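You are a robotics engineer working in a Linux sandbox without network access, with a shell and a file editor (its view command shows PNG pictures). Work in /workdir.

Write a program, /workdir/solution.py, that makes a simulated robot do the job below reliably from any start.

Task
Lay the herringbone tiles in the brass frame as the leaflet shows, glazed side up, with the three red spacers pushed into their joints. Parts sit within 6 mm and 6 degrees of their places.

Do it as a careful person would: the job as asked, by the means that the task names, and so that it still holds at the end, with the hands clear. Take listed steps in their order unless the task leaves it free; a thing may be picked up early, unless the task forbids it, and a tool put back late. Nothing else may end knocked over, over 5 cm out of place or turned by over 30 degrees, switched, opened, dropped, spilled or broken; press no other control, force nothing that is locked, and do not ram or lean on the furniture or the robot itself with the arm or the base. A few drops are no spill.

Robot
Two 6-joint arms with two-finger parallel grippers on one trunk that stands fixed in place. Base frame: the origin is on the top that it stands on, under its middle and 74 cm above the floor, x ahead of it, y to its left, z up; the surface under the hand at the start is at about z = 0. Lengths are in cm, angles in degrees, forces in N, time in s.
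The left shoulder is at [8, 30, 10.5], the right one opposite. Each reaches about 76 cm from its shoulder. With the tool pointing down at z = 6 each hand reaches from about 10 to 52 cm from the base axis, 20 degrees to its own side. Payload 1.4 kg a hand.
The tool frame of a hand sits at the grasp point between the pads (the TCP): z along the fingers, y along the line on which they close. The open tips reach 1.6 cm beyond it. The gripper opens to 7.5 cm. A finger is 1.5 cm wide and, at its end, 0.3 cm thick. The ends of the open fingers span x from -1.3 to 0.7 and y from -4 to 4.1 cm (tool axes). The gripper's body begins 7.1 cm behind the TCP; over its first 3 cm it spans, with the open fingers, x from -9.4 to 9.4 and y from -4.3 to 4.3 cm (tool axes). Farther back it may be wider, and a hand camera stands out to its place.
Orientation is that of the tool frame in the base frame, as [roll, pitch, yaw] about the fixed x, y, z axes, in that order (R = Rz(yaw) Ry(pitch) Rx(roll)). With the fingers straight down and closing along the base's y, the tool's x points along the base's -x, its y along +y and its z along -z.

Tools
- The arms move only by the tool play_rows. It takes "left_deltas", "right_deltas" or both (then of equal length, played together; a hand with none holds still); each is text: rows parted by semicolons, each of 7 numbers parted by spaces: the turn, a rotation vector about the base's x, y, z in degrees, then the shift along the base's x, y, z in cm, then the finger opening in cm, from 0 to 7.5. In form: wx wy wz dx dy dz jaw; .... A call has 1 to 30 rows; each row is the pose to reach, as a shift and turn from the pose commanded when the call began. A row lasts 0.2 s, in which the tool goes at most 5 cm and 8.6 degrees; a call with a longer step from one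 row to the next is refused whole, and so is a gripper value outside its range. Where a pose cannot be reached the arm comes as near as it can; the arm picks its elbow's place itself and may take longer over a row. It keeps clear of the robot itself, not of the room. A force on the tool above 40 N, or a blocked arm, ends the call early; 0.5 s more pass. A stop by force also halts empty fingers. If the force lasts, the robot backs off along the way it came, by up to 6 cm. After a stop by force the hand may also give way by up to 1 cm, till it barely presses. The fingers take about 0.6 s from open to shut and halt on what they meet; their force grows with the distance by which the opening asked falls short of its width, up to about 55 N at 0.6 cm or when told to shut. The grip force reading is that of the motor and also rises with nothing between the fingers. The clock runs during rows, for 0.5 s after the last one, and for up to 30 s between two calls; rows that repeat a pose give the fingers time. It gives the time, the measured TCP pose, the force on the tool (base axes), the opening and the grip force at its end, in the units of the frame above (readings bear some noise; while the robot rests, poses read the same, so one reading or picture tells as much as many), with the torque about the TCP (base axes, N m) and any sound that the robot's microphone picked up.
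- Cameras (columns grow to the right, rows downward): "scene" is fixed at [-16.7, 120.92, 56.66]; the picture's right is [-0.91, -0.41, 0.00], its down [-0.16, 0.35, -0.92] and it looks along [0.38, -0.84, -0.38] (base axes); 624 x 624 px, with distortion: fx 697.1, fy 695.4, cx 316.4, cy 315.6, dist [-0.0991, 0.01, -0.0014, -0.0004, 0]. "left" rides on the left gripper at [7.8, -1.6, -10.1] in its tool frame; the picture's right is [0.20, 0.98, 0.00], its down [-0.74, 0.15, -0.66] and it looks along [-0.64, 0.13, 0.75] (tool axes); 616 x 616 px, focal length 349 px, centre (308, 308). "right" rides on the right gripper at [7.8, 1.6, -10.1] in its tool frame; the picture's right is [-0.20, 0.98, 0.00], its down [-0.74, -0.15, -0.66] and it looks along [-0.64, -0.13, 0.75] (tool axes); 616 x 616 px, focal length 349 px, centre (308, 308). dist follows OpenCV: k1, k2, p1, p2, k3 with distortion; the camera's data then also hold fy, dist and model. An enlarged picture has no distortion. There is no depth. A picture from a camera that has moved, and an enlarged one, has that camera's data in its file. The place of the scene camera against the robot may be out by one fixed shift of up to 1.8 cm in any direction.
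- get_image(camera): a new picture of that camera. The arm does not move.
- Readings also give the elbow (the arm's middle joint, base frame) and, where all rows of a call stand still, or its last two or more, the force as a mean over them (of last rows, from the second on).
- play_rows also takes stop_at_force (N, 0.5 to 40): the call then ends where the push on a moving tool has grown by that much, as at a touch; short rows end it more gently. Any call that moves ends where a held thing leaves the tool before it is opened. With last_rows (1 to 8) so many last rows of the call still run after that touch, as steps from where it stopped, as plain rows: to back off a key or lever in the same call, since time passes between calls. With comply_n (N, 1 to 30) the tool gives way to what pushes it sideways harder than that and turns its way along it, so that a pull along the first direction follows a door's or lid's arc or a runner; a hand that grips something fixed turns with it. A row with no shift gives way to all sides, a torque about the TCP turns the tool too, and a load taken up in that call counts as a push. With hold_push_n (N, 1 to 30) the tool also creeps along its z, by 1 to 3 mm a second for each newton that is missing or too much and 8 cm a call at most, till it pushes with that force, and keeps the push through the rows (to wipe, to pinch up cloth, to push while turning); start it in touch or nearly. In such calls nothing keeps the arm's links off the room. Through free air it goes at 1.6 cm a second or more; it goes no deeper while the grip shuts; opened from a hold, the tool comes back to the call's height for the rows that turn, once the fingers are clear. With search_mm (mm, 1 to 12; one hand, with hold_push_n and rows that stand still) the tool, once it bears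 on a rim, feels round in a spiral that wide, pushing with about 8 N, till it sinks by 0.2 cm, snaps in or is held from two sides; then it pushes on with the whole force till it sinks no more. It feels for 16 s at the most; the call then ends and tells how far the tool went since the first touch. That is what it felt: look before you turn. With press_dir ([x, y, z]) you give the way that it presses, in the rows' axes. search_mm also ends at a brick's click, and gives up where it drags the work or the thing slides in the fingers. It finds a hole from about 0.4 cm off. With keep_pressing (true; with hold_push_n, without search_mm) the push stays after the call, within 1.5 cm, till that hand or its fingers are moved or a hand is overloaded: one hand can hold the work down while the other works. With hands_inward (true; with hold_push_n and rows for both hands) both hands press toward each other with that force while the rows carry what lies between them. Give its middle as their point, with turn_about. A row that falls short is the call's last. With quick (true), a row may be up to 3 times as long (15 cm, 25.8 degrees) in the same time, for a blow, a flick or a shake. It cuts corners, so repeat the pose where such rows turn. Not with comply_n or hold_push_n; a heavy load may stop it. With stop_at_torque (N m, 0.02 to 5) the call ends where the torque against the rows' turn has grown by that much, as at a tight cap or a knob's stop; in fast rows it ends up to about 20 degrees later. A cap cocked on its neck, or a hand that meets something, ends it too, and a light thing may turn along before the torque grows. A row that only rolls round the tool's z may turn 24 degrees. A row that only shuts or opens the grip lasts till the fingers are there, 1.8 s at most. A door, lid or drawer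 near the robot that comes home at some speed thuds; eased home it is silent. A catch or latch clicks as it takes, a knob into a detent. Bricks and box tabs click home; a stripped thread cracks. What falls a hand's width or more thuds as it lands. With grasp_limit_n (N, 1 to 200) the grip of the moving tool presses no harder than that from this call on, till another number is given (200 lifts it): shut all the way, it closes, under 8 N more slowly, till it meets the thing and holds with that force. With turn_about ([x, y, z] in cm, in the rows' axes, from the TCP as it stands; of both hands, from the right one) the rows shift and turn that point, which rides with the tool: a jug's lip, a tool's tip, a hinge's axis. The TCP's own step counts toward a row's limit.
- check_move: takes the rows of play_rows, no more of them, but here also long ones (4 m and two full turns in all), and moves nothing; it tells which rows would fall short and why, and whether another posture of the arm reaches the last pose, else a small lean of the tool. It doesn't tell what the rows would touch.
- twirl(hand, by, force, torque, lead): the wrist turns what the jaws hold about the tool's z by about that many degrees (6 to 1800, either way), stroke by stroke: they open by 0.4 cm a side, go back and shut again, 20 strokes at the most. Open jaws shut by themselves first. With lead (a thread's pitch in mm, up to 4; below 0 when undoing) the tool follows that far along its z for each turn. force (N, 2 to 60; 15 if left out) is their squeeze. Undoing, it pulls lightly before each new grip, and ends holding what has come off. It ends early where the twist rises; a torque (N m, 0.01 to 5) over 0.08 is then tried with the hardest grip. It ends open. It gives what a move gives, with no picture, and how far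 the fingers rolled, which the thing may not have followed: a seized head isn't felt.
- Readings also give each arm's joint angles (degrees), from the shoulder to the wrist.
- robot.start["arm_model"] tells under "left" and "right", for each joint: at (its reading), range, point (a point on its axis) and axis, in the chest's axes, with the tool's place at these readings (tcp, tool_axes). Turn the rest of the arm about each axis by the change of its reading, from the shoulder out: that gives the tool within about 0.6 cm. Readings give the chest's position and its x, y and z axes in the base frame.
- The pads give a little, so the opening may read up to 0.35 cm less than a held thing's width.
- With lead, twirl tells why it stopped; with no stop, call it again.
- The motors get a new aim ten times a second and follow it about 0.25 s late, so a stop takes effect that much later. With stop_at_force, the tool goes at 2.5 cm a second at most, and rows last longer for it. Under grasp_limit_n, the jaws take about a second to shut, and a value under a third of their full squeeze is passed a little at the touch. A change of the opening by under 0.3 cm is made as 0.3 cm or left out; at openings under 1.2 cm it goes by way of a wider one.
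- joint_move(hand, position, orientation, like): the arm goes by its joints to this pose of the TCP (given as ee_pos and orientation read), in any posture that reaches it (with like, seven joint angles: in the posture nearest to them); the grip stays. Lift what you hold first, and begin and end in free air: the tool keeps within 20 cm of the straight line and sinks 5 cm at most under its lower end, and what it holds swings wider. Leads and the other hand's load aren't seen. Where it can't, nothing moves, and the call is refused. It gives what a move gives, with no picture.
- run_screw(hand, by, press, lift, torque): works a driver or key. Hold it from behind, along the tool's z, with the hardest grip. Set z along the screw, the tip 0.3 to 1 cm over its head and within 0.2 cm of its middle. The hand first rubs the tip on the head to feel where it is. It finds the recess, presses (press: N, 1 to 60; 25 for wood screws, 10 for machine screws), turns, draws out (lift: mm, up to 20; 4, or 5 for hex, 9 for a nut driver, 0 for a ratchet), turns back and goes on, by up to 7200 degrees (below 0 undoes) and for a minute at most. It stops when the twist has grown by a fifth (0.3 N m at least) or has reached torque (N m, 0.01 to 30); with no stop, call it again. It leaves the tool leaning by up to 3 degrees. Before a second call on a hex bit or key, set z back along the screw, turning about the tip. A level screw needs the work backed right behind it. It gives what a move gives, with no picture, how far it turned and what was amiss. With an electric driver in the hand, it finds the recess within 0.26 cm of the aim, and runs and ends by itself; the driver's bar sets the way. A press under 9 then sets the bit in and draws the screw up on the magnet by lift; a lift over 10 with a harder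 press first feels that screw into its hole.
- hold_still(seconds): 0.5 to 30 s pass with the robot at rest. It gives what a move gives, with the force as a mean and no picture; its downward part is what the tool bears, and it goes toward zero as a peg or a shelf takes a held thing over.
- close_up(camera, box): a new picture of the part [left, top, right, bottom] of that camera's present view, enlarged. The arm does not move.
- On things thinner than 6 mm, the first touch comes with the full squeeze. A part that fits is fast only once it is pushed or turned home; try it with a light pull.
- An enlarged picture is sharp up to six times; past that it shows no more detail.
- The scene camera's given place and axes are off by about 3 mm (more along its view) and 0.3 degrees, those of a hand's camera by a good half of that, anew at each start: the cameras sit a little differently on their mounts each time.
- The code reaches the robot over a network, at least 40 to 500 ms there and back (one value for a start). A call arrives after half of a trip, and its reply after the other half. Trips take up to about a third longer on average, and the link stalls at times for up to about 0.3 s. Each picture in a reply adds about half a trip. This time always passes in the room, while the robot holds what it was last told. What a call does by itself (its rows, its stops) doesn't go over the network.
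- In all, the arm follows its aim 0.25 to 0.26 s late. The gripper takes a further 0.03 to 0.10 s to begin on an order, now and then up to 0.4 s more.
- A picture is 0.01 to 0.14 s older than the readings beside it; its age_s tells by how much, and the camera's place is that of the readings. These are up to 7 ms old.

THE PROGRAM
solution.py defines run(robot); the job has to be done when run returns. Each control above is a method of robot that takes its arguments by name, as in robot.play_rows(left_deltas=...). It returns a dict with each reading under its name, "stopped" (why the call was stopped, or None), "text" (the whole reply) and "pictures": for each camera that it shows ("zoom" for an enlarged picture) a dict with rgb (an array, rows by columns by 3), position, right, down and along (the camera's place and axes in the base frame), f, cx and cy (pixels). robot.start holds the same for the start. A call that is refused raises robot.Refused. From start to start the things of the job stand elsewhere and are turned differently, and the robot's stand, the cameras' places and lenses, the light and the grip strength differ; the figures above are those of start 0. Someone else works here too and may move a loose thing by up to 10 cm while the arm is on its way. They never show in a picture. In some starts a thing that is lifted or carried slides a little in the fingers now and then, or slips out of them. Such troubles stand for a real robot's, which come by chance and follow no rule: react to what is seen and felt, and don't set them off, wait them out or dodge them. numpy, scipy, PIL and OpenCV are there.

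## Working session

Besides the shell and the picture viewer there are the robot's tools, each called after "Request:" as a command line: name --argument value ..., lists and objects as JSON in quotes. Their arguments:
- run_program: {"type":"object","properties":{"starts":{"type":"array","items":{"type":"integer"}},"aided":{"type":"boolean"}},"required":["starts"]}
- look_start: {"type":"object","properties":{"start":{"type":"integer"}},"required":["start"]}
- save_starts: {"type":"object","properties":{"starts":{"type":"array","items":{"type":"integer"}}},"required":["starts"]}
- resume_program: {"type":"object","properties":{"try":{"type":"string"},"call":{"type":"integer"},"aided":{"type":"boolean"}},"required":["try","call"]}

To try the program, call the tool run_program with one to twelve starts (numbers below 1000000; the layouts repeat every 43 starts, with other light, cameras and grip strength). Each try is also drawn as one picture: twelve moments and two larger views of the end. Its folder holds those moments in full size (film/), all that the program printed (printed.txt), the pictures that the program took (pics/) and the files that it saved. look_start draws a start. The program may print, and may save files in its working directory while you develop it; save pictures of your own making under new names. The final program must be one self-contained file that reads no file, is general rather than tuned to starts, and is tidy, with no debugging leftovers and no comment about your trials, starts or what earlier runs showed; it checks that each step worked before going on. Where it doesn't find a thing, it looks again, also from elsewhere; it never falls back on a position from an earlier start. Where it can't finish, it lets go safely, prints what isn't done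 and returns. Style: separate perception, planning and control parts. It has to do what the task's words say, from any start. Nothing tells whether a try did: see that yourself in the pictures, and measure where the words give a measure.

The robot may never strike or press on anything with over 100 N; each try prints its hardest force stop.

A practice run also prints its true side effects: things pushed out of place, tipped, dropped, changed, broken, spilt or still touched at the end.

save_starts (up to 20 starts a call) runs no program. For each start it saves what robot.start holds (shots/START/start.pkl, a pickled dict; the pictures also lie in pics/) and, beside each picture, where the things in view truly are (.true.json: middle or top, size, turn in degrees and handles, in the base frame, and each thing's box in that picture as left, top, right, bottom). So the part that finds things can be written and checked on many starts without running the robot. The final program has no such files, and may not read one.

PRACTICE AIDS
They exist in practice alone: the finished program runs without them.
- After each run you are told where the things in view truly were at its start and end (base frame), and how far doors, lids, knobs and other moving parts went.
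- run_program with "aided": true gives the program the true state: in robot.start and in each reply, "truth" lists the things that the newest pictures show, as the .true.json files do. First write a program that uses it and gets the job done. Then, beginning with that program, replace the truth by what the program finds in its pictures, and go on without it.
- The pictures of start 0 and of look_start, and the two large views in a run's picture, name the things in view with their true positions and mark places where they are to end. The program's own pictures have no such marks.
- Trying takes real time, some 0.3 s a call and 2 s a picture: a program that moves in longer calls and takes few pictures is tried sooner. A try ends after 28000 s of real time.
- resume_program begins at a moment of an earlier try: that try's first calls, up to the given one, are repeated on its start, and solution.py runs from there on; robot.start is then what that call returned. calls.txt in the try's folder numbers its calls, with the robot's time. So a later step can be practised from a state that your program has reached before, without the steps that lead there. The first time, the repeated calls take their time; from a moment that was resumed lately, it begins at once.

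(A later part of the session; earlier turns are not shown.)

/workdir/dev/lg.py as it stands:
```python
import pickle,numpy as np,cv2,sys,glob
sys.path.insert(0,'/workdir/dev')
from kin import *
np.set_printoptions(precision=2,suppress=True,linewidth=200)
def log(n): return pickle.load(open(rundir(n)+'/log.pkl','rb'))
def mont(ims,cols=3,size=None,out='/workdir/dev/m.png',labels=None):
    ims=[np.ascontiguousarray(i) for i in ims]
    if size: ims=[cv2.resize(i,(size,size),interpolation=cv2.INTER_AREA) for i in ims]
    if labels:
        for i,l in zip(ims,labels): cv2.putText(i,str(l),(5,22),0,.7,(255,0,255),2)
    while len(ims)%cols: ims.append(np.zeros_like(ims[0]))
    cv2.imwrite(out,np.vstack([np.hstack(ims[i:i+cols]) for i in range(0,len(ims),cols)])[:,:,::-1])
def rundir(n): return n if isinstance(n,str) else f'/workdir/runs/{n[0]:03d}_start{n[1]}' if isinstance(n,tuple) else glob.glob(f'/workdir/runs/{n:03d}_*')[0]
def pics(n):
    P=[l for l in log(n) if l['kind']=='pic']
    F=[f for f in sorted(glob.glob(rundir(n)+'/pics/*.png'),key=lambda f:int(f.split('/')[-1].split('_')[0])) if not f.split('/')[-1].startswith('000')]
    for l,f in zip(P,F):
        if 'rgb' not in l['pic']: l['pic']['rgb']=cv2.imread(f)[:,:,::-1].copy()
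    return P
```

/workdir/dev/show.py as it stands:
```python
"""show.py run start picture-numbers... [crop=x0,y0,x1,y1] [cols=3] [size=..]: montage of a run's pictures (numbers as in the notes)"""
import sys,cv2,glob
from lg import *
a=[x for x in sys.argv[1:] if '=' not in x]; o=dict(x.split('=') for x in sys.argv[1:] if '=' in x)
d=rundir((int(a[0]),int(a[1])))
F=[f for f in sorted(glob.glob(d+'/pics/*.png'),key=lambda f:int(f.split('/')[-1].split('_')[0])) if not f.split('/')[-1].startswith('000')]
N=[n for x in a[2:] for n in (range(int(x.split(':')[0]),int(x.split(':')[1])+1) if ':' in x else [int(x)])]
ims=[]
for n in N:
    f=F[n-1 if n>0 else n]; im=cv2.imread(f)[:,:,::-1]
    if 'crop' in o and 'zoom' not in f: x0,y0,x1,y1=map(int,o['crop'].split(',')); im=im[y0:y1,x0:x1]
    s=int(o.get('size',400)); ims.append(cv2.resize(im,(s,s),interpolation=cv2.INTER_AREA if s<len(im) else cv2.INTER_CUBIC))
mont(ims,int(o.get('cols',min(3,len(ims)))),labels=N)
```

View /workdir/runs/024_start15/film.png

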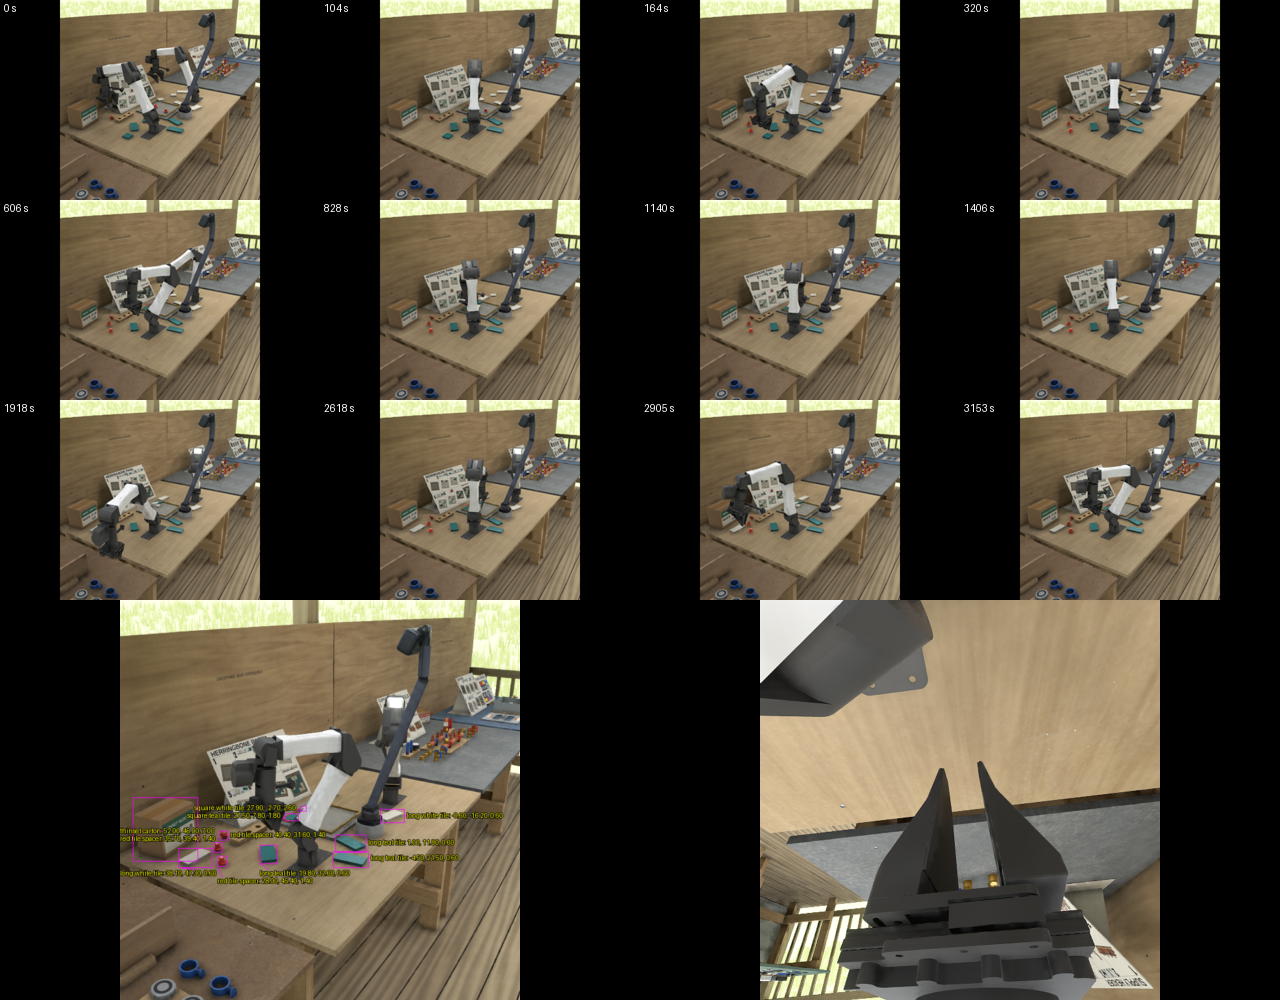

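```bash
cd /workdir/dev; awk -F'[[ ]' '$2>=251 && $2<=298' ../runs/024_start15/notes.txt | cut -c1-190; python show.py 24 15 43 58 65 73 77 79 81 83 162 size=420 cols=3; python - <<'EOF'
from lg import *
st,L=log('/workdir/runs/024_start15')
for k in (136,176,246,280,605):
    for j in range(k-1,k+12):
        T=[x for x in L[j][2].get('truth',[]) if 10<x['centre'][0]<31 and abs(x['centre'][1])<11]
        if T: print(j,[(x['name'],x['centre'],x['yaw'],x['tilt']) for x in T]); break
EOF
```

```text
[251 p75] plan long white tile [ 23.97 -42.04   1.1 ] 0 right 0.0 6.4 0.03 True [24.09  2.78  3.25] 0.0
[254 p75] pick: first [-0.02  0.03  0.  ] [-0.13  0.02  0.11] [-0.4 -0.2  0.2]
[254 p75] pick: down [-0.02  0.03  0.  ] [-0.13  0.02  0.11] [-0.4 -0.2  0.2]
[255 p75] pick: shut [-0.07  0.01  0.  ] [0.1  0.03 0.11] 4.72
[259 p76] held True [ 0.07 -0.01  1.12] [-0.1   0.58 -0.08] residual [ 0.09  0.02 -0.01  0.06 -0.18 -0.16]
[261 p77] held True [ 0.13 -0.02  1.07] [-0.26  0.38  0.01] residual [-0.06  0.05 -0.02 -0.03 -0.18  0.1 ]
[261 p77] lay: align 3.85 [ 0.06 -0.08 -0.25] [-0.18  0.09  0.01] [ 0.1  -0.12 -0.15]
[265 p78] held True [ 0.13 -0.02  1.08] [-0.27  0.39  0.03] residual [-0.02  0.04 -0.03  0.   -0.18  0.02]
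[265 p78] lay: align 3.85 [-0.16 -0.01  0.06] [-0.03 -0.1   0.15] [-0.01  0.04  0.04]
[269 p79] held True [ 0.14 -0.02  1.07] [-0.2   0.35  0.01] residual [ 0.09 -0.03 -0.03 -0.05 -0.1  -0.17]
[269 p79] lay: align 3.85 [-0.05  0.22  0.21] [ 0.5  -0.13  0.25] [-0.02  0.18  0.47]
[273 p80] held True [ 0.13 -0.01  1.07] [-0.24  0.41 -0.01] residual [ 0.09 -0.07 -0.04 -0.06 -0.13 -0.09]
[273 p80] lay: align 3.85 [-0.02 -0.06 -0.13] [-0.22  0.27 -0.15] [-0.03  0.02  0.31]
[275 p81] held True [ 0.13 -0.02  1.07] [-0.32  0.51  0.04] residual [ 0.05 -0.06 -0.02 -0.07 -0.14 -0.06]
[275 p81] lay: align 2.65 [ 0.07  0.06 -0.32] [-0.28  0.19 -0.12] [ 0.03  0.16 -0.02]
[279 p82] held True [ 0.14 -0.02  1.07] [-0.32  0.46  0.02] residual [ 0.01 -0.04  0.01 -0.04 -0.17  0.06]
[279 p82] lay: align 2.65 [ 0.07  0.04 -0.3 ] [-0.22 -0.01 -0.05] [ 0.16  0.33 -0.79]
[281 p83] held True [ 0.12 -0.02  1.07] [-0.46  0.64 -0.02] residual [ 0.01  0.02 -0.04 -0.01 -0.17 -0.01]
[283 p84] held True [ 0.13 -0.02  1.07] [-0.52  0.56  0.05] residual [ 0.03 -0.03 -0.01 -0.   -0.1  -0.13]
[283 p84] lay: align 3.85 [-0.01 -0.05 -0.35] [-0.25 -0.06  0.39] [-0.01  0.01 -0.01]
[287 p85] held True [ 0.14 -0.02  1.07] [-0.25  0.5   0.05] residual [-0.01  0.02 -0.03  0.01 -0.17 -0.02]
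[287 p85] lay: align 3.85 [0.01 0.04 0.18] [ 0.41  0.09 -0.01] [-0.03  0.12  0.29]
[291 p86] held True [ 0.13 -0.02  1.07] [0.03 0.4  0.11] residual [-0.04  0.02 -0.03 -0.08 -0.15  0.09]
[291 p86] lay: align 3.85 [ 0.06  0.01 -0.  ] [ 0.18  0.09 -0.07] [0.04 0.15 0.54]
[293 p87] held True [ 0.13 -0.01  1.07] [-0.08  0.44  0.02] residual [-0.03 -0.01 -0.04 -0.08 -0.08  0.05]
[293 p87] lay: align 2.65 [-0.01 -0.1  -0.36] [-0.22  0.29 -0.13] [-0.03  0.03  0.17]
[297 p88] held True [ 0.13 -0.02  1.07] [-0.22  0.47  0.04] residual [-0.05  0.01  0.02 -0.05 -0.07  0.09]
[297 p88] lay: align 2.65 [-0.   -0.09 -0.32] [-0.5  -0.04  0.15] [-0.04 -0.1  -0.66]
[298 p88] SETBACK the long white tile doesn't go down into its place
135 [('square teal tile', [27.5, 7.5, 1.8], 0.0, 0)]
175 [('square teal tile', [27.5, 7.5, 1.8], 0.0, 0)]
245 [('square teal tile', [27.6, -7.6, 1.8], 180.0, 0), ('square teal tile', [27.5, 7.5, 1.8], 0.0, 0), ('square white tile', [27.7, -2.6, 1.8], 90.0, 0)]
279 [('square teal tile', [27.6, -7.6, 1.8], 180.0, 0), ('square teal tile', [27.5, 7.5, 1.8], 0.0, 0), ('long white tile', [25.2, 2.6, 4.5], 180.0, 0), ('square white tile', [25.5, -0.5, 1.8], 90.0, 0)]
604 [('square teal tile', [27.6, -7.6, 1.8], 180.0, 0), ('square teal tile', [27.5, 7.5, 1.8], 0.0, 0), ('long white tile', [25.1, 2.7, 2.6], 0.0, 21), ('square white tile', [25.5, -0.4, 1.8], 90.0, 0)]
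```

View /workdir/dev/m.png

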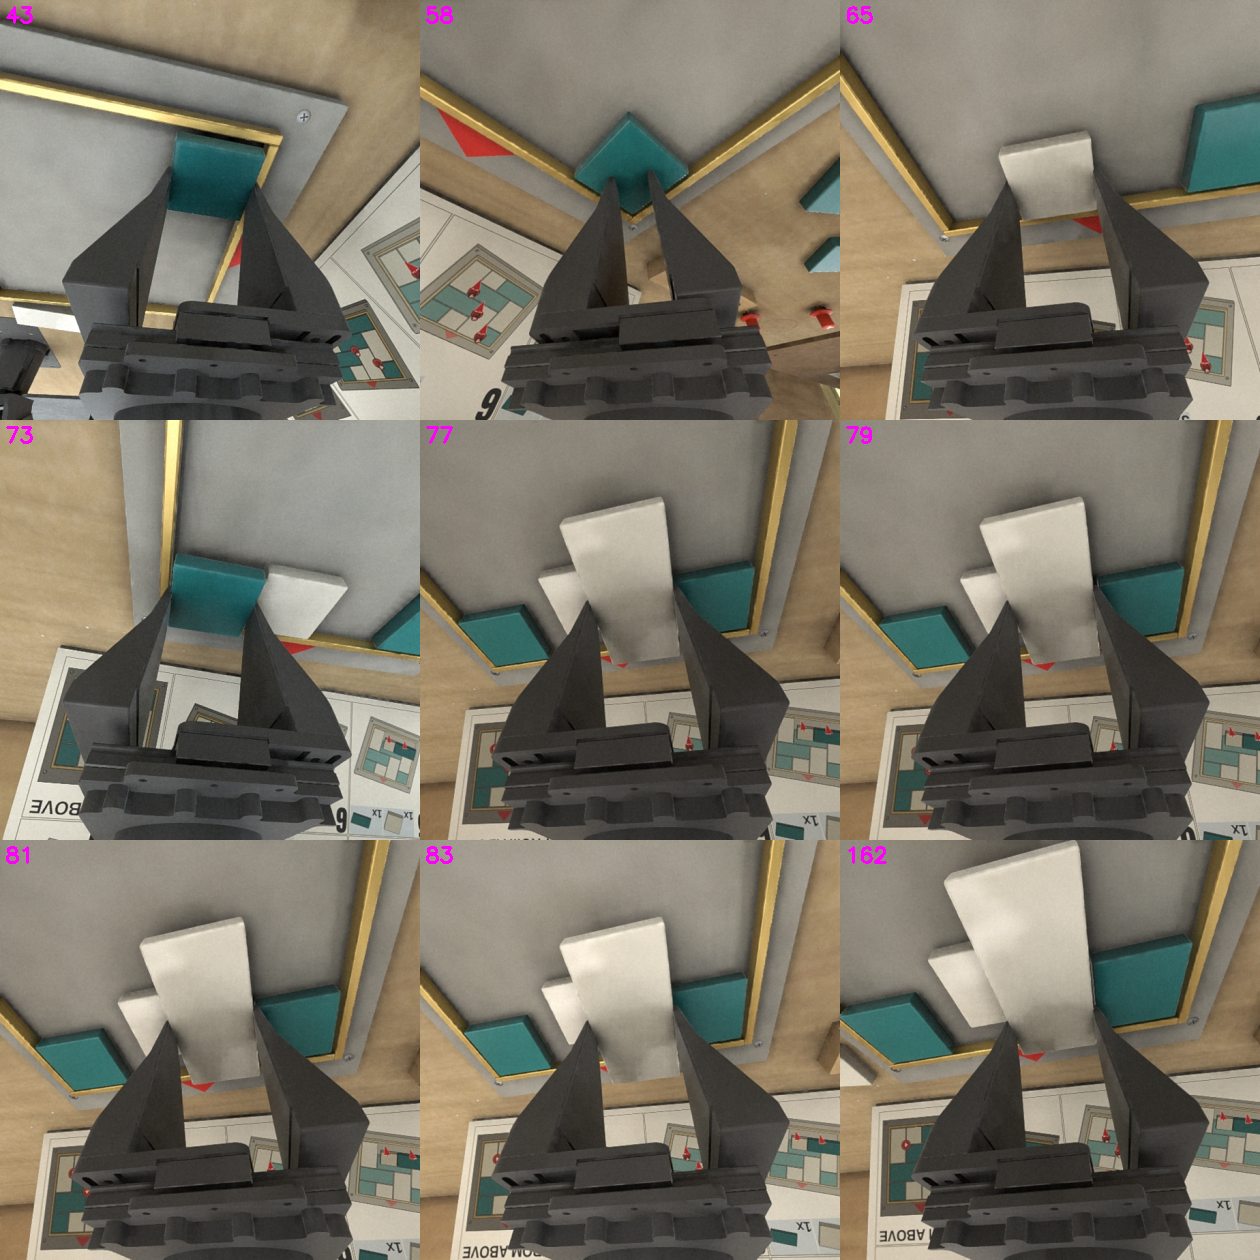

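```bash
cd /workdir/dev; sed -n '/^def find_rest/,/^def [a-z]/p' ../src/p3_shapes.py ../src/p2_pictures.py ../src/p4_belief.py; grep -n "^def \|^class " ../src/p3_shapes.py ../src/p2_pictures.py ../src/p4_belief.py; sed -n '/^class Tile/,/^class Frame/p' ../src/p2_pictures.py ../src/p3_shapes.py; cat t33.py
```

```text
def find_rest(view, tile, floor, supports, blockers, unexplained):
    """The pose, flat on the floor or leaning on supports, that a picture bears out best, or None.

    With unexplained set, the tile may also lie on something that is not known.
    """
    centre, tight = view.camera.project(tile.pose.p)[0], spread(1.0, 8.0, 0.05, 0.5)

    def at_level(level):
        return flat_pose(*view.camera.on_level(centre, level), tile.pose.yaw)

    level, blockers = TILE_THICK + heights(floor, tile.pose.p), blockers + supports
    share, flat = fit_resting(view, tile, at_level(level), spread(1.0, 8.0), blockers)
    sunk = min((box.distance(flat.apply(tile.face(0.4) - UP * 0.6)).min() for box in supports + floor), default=1)
    options, starts = [(share + 0.1 * (share > 0) - 0.25 * (sunk < 0), flat)], [flat]
    for shift in grid([0, -0.7, 0.7], [0, -0.7, 0.7], [0]) if options[0][0] < 0.98 else []:
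        pose = rest_pose(tile, at_level(level + 0.4).shifted(shift), floor + supports)
        if all(norm(pose.step_to(start)[2:5] * [8, 1, 1]) > 3.5 for start in starts):
            starts.append(pose)
            share, pose = fit_resting(view, tile, Pose(at_level(pose.p[2]).p, pose.R), tight, blockers)
            rest = rest_pose(tile, pose, floor + supports)
            if norm(rest.step_to(flat)[2:5] * [8, 1, 1]) > 3.5:
                options += [(share, pose), fit_resting(view, tile, rest, spread(1.0, 8.0, 0.1, 1.5), blockers)]
    share, pose = max(options, key=lambda option: option[0])
    if share < 0.6 and unexplained:
        tilts = [rotation([x, y, 0]) for x, y in ((0, 0), (15, 0), (-15, 0), (0, 15), (0, -15))]
        share, pose = max((fit_resting(view, tile, at_level(level + 0.9) @ Pose(R=tilt), spread(1.0, 8.0, 0.7, 9.0),
                                       blockers) for tilt in tilts), key=lambda option: option[0])
        share *= share > 0.75 and -0.3 < pose.apply(tile.hull)[:, 2].min() - level + TILE_THICK < 1.4
    return pose if share > 0.5 else None


def find_tiles(camera, colour, mask, unknown, face_level):
../src/p3_shapes.py:6:def ring(radius, z):
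../src/p3_shapes.py:10:class Spacer:
../src/p3_shapes.py:52:def outline(mask, strength, unknown, count):
../src/p3_shapes.py:67:def match_outline(camera, pose, parts, pixels):
../src/p3_shapes.py:86:class SpacerSight:
../src/p3_shapes.py:191:def feature_image(picture, feature):
../src/p3_shapes.py:201:def chart(views, feature, z, known):
../src/p3_shapes.py:216:def find_large_thing(views, look, known, near=None):
../src/p2_pictures.py:9:class Camera:
../src/p2_pictures.py:36:def sample(image, pixels, order=1):
../src/p2_pictures.py:44:def fill_hull(mask, camera, points, value=1):
../src/p2_pictures.py:51:def grow(mask, pixels):
../src/p2_pictures.py:56:def blobs(mask, least_area):
../src/p2_pictures.py:65:class Optics:
../src/p2_pictures.py:99:def find_fingertip(rgb, expected):
../src/p2_pictures.py:113:class Picture:
../src/p2_pictures.py:196:def straight_edge(side, across, level, half_length, count, outward=1, slack=0.0, share=1.0):
../src/p2_pictures.py:204:def joined(edges):
../src/p2_pictures.py:208:def is_peak(values):
../src/p2_pictures.py:212:def refine_peak(values, index):
../src/p2_pictures.py:218:def steepest_near(slopes, index):
../src/p2_pictures.py:223:class Tile:
../src/p2_pictures.py:302:class Frame:
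../src/p2_pictures.py:341:def match_edges(picture, camera, body, pose, reach, blockers, usable):
../src/p2_pictures.py:370:def edge_errors(camera, pose, match):
../src/p2_pictures.py:380:def motion_slopes(points, slopes, pivot):
../src/p2_pictures.py:389:def fit_edges(picture, tool, bodies, covariance, start, reaches, usable, blockers=()):
../src/p2_pictures.py:429:def colour_share(picture, camera, tile, pose, colour, blockers):
../src/p2_pictures.py:441:def rest_pose(tile, pose, supports):
../src/p2_pictures.py:451:def fit_resting(view, tile, pose, freedom, blockers):
../src/p2_pictures.py:461:def find_rest(view, tile, floor, supports, blockers, unexplained):
../src/p2_pictures.py:492:def find_tiles(camera, colour, mask, unknown, face_level):
../src/p2_pictures.py:519:def tile_outline(long, yaw, sweep, scale, margin):
../src/p2_pictures.py:529:def best_tile_shape(patch, reach, sweep, scale):
../src/p4_belief.py:5:def spread(shift, turn, height=0.01, tilt=0.05):
../src/p4_belief.py:10:class Belief:
class Tile:
    """A tile; its pose is that of the middle of its glazed face, x along its length."""
    ROUNDING = 0.13
    NOISE = 0.8

    def __init__(self, colour, long, pose):
        self.colour, self.long, self.pose = colour, long, pose
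        self.half = np.array([TILE_LENGTH if long else TILE_WIDTH, TILE_WIDTH, TILE_THICK]) / 2
        self.period = 180 if long else 90
        self.sightings, self.misses, self.settled, self.slot = 0, 0, True, None

    def __str__(self):
        return f"{'long' if self.long else 'square'} {self.colour} tile"

    @property
    def middle(self):
        return self.pose.p

    @property
    def flat(self):
        return self.pose.tilt < 2.5

    @property
    def hull(self):
        """Points all round the tile, in its own axes."""
        rim = self.edges().points * [1, 1, 0]
        return np.vstack([rim[::2], self.face(0) - UP * TILE_THICK, grid([-1, 1], [-1, 1], [0]) * self.half])

    def like(self, other):
        return (self.colour, self.long) == (other.colour, other.long)

    def aligned(self, other):
        """The tile's pose, turned by its symmetry to come nearest to another pose."""
        yaw = (other.inverse @ self.pose).yaw
        return self.pose @ Pose(R=about_z(wrap(yaw, self.period) - yaw))

    def boxes(self, pose=None, margin=0.0):
        return [Box((pose or self.pose) @ Pose([0, 0, -self.half[2]]), self.half + margin)]

    def face(self, inset=0.5):
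        """Points all over the glazed face, in the tile's axes."""
        x, y = self.half[:2] - inset
        return grid(np.linspace(-x, x, 9 if self.long else 5), np.linspace(-y, y, 5), [0])

    def edges(self, eye=UP, fine=False):
        """The borders of the face or, for a fine fit, the tile's outline as seen from the eye."""
        edges, radius = [], self.ROUNDING
        for side in range(4):
            across, along = self.half[side % 2] - radius, self.half[1 - side % 2] - 0.35
            count, out = 20 if along > 3 else 12, eye @ about_z(90.0 * side)[:, 0] - across
            if not fine or out > 0:
                edges.append(straight_edge(side, across + 0.7 * radius, -0.3 * radius, along, count, 1, 0.06, 0.25))
            if fine and not 0 < out < 0.28 * eye[2]:
                level = radius - TILE_THICK if out > 0 else -radius
                x, z = radius * unit(np.array([eye[2] - level, -out]))
                edges.append(straight_edge(side, across + x, level + z, along, count, 1, 0.0, 0.55))
        return joined(edges)

    def judge(self, support, picture, camera, pose, blockers):
        """What a picture says of the tile at a pose; a new one must not be part of a larger shape."""
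        edges = support.sides >= 4
        shown, share = colour_share(picture, camera, self, pose, self.colour, blockers)
        if self.sightings:
            complete = edges[::2].any() and edges[1::2].any()
        else:
            complete = edges.all() or (self.long and edges.sum() == 3 and shown > 0.7)
        agrees = support.share > 0.6 and share > 0.7
        return Verdict(agrees and (complete or (self.sightings and self.settled and edges.any())), agrees and complete)

    @staticmethod
    def locate_edge(profile, window, share):
        """The first clear and sudden change of colour on the way outwards; glare changes it gradually."""
        slope = np.gradient(profile @ [[2.5, 0, 0], [-2.5, -1.5, 1], [0, 1.5, 0]], axis=1)
        change = np.minimum(norm(slope), norm(slope - np.roll(slope, 5, 1)))
        least = np.maximum(2.5, share * (change * window).max(1))[:, None]
        peak = is_peak(change) & window & (change >= least)
        return steepest_near(norm(np.gradient(profile, axis=1)), peak.argmax(1)), peak.any(1)


class Frame:
"""run start step: verbose digest of each picture."""
import sys
from rp import *
run,st,step=map(int,sys.argv[1:4])
np.set_printoptions(precision=2,suppress=True,linewidth=200)
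job,r=snapshot((run,st),step); w=job.world
od=World.digest; oj=Tile.judge; ofr=sol.find_rest; ofit=World.fit
ims=[]
def dg(self,picture,held=None):
    g=self.predict(picture); bodies=self.belief.bodies
    print('PIC',r.k,picture.side,'q',picture.q, 'cal',self.belief.calibration[picture.side].values[:6])
    print('  doubts',[(str(b)[:12] if b is not self.frame else 'frame',b.pose.p.round(1),round(d,2)) for b,d in zip(bodies,self.belief.doubts(picture.side,picture.q,bodies)) if in_sight(g,b)])
    im=np.ascontiguousarray(picture.raw[:,:,:3].clip(0,255).astype(np.uint8)).copy()
    def draw(v,col):
        for t in self.tiles:
            if in_sight(v,t):
                px=v.camera.project(t.pose.apply(np.array([[1,1,0],[1,-1,0],[-1,-1,0],[-1,1,0]])*t.half))[0]
                cv2.polylines(im,[np.round(px*8).astype(np.int32)],True,col,1,cv2.LINE_AA,3)
    draw(g,(255,0,0))
    v,seen=od(self,picture,held)
    draw(v,(0,255,0)); ims.append(im)
    print('  -> step',g.tool.step_to(v.tool),[(str(s),s.pose.p) for s in seen if s is not self.frame])
    return v,seen
def jd(self,support,picture,camera,pose,blockers):
    v=oj(self,support,picture,camera,pose,blockers)
    print('     judge',self,pose.p,round(pose.tilt,1),'share %.2f'%support.share,support.sides,np.round(colour_share(picture,camera,self,pose,self.colour,blockers),2),v)
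    return v
def fr(view,tile,*a):
    p=ofr(view,tile,*a); print('     rest',tile,tile.pose.p,'->',p and (p.p,round(p.tilt,1))); return p
World.digest=dg; Tile.judge=jd; sol.find_rest=fr
for k in range(int(sys.argv[4]) if sys.argv[4:] else 1):
    try: job.step()
    except End as e: print(e); break
    except Setback as e: print(e); break
ims=ims[:6]
while len(ims)%3: ims.append(ims[0]*0)
cv2.imwrite('m.png',np.vstack([np.hstack(ims[i:i+3]) for i in range(0,len(ims),3)])[:,:,::-1])
```

```bash
cd /workdir/dev; for s in 42 28; do grep "FETCH\|slid \|SETBACK\|plan \|PLACED\|STAGED\|PUT\|drag" ../runs/024_start$s/notes.txt | cut -c1-150 > /tmp/n$s.txt; done; awk -F'[[ ]' '$2>=500 && $2<=720' /tmp/n42.txt; echo; awk -F'[[ ]' '$2>=40 && $2<=760' /tmp/n28.txt | grep -v "drag " | head -60
```

```text
[512 p118] plan spacer [37.77 12.27  0.68] 31 left 0 3.4 1.0 False [22.   -4.    0.85] 6.4
[522 p122] plan spacer [37.76 12.28  0.65] 31 left 0 3.4 3.0 False [22.   -4.    0.85] 8.4
[532 p126] plan spacer [37.76 12.25  0.65] 31 left 0 3.4 12.0 False [20.   -4.    0.85] 17.3
[542 p130] plan spacer [37.75 12.26  0.66] 31 left -15.0 4.6 21.66 False [16.    6.    0.88] 27.2
[542 p130] SETBACK the spacer couldn't be approached
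[552 p134] plan spacer [37.77 12.26  0.68] 32 left 0 3.4 1.0 False [20.   -2.    0.85] 6.4
[562 p138] plan spacer [37.77 12.24  0.68] 32 left 0 3.4 3.0 False [20.   -2.    0.85] 8.4
[572 p142] plan spacer [37.76 12.24  0.68] 32 left 0 3.4 12.0 False [20.   -2.    0.85] 17.4
[582 p146] plan spacer [37.76 12.24  0.67] 32 left 0 3.4 40.0 False [12.   -2.    0.85] 46.1
[582 p146] SETBACK the spacer couldn't be approached
[592 p150] plan spacer [37.76 12.22  0.69] 32 left 0 3.4 1.0 False [12.   -2.    0.85] 7.1
[602 p154] plan spacer [37.75 12.22  0.69] 31 left 0 3.4 3.0 False [12.   -2.    0.85] 9.1
[612 p158] plan spacer [37.74 12.23  0.69] 31 left 0 3.4 12.0 False [12.   -2.    0.85] 18.1
[622 p162] plan spacer [37.75 12.22  0.69] 32 left 0 3.4 40.0 False [12.   -2.    0.85] 46.1
[622 p162] SETBACK the spacer couldn't be approached
[632 p166] plan spacer [37.73 12.21  0.69] 31 left 0 3.4 1.0 False [12.   -2.    0.85] 7.1
[642 p170] plan spacer [37.72 12.21  0.65] 31 left 0 3.4 3.0 False [12.   -2.    0.85] 9.1
[652 p174] plan spacer [37.71 12.23  0.7 ] 31 left -45 3.4 3.05 False [20.   -2.    0.87] 9.6
[657 p176] plan spacer [37.74 12.25  0.66] 31 left -30 3.4 2.22 False [10.    8.    0.85] 8.2
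[657 p176] SETBACK the spacer couldn't be approached
[667 p180] plan spacer [37.73 12.22  0.69] 31 left 0 3.4 1.0 False [12.   -2.    0.85] 7.1
[677 p184] plan spacer [37.73 12.21  0.68] 31 left 0 3.4 3.0 False [12.   -2.    0.85] 9.1
[687 p188] plan spacer [37.72 12.23  0.67] 31 left -45 3.4 6.06 False [20.    0.    0.87] 12.9
[692 p190] plan spacer [37.74 12.25  0.7 ] 31 left -45 3.4 5.23 False [20.    0.    0.87] 12.1
[712 p194] STAGED spacer [20.01 -0.01  0.79] 31.63
[719 p195] plan long teal tile [33.86  7.57  1.1 ] 0 right 16.0 6.4 0.69 True [ 27.12 -19.49   3.31] 0.7

[45 p21] plan square teal tile [25.49 47.93  1.1 ] 0 left 16.0 6.4 0.68 True [43.94  3.35  3.09] 0.7
[52 p21] SETBACK the left arm stopped (stopped in row 11 (left hand): the held thing left the tool; the commanded pose is now the measured one)
[86 p29] plan square teal tile [41.68 33.76  1.1 ] 0 left 16.0 6.4 0.65 True [43.93  3.37  3.09] 0.8
[115 p36] PLACED square teal tile [-0.07  0.01  0.    0.02 -0.02  0.35]
[121 p37] plan square white tile [16.96  1.    1.11] 0 right 16.0 6.4 0.66 True [44.05 -6.83  2.45] 0.7
[151 p44] PLACED square white tile [ 0.1   0.03  0.01  0.   -0.03  0.6 ]
[151 p44] FETCH square teal tile [66.42 26.38  1.09] [56.73 31.59  1.09] 2.0 -6.480000106542958 [ 0.69 -0.04 -0.72]
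[171 p49] SETBACK the square teal tile doesn't show where it was
[183 p52] FETCH square teal tile [66.35 26.52  1.1 ] [56.66 31.71  1.1 ] 2.0 -8.073990603305317 [ 0.65  0.26 -0.72]
[202 p57] slid [-1.8   1.01  0.  ] of [-9.69  5.2   0.  ] turn 0.44767273209721736
[202 p57] FETCH square teal tile [64.55 27.53  1.1 ] [54.82 32.65  1.1 ] 2.0 -6.903768087601 [ 0.52 -0.27 -0.81]
[228 p66] slid [-9.65  5.12 -0.  ] of [-9.73  5.12  0.  ] turn -1.9749837086032969
[231 p67] plan square teal tile [54.91 32.63  1.1 ] 0 left 24.0 6.4 1.46 False [16.   -4.    1.15] 5.6
[247 p69] STAGED square teal tile [15.89 -4.02  1.1 ] 0.02
[254 p70] plan square teal tile [15.87 -4.    1.1 ] 0 right 8.0 6.4 0.17 True [ 44.04 -11.79   3.29] 0.2
[278 p75] PLACED square teal tile [-0.06  0.02  0.    0.01 -0.05  0.04]
[282 p76] plan long white tile [ 17.41 -22.26   1.09] 0 right 8.0 6.4 2.33 True [41.28 -1.7   3.21] 3.3
[304 p81] PLACED long white tile [ 0.1  -0.03  0.01  0.01 -0.06 -0.07]
[309 p82] plan long teal tile [47.67 38.41  1.1 ] 0 left 24.0 6.4 1.47 True [38.88 -9.37  3.37] 1.7
[336 p87] PLACED long teal tile [-0.06 -0.08  0.01 -0.07  0.02 -0.05]
[336 p87] FETCH long white tile [ 54.32 -44.93   1.1 ] [ 43.34 -45.68   1.1 ] 3.2 -11.725889843157152 [ 0.54  0.06 -0.84]
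[349 p89] drag: down [-0.   -0.13  0.09] [ 0.09  0.12 -0.13] [ 0.13  0.03 -0.07] [-1.4 -0.2  0.2]
[362 p91] SETBACK the long white tile doesn't show where it was
[398 p100] plan long white tile [ 46.27 -46.72   1.98] 1 right 16.0 6.4 0.67 True [36.04  3.32  3.12] 0.7
[443 p109] PLACED long white tile [ 0.08 -0.03  0.01 -0.   -0.08  0.19]
[454 p113] plan spacer [45.92 25.45  1.83] 31 left 0 3.4 0.08 False [12.   -2.    0.85] 5.3
[474 p117] STAGED spacer [11.78 -1.14  0.78] 30.87
[478 p118] plan long teal tile [44.32 22.16  1.11] 0 left 16.0 5.35 3.93 True [33.72 -4.38  3.32] 3.9
[512 p127] PLACED long teal tile [ 0.03 -0.07  0.01 -0.1   0.01  1.85]
[656 p159] SETBACK the left arm is held up on its way
[749 p182] FETCH long white tile [ 14.26 -41.97   1.11] [ 12.64 -43.88   1.11] 3.2 1.6841367920691552 [-0.23 -0.12 -0.97]
[757 p184] drag: down [-0.04  0.07  0.03] [ 0.   -0.01 -0.21] [-0.11  0.06 -0.02] [0.8 0.5 1. ]
```

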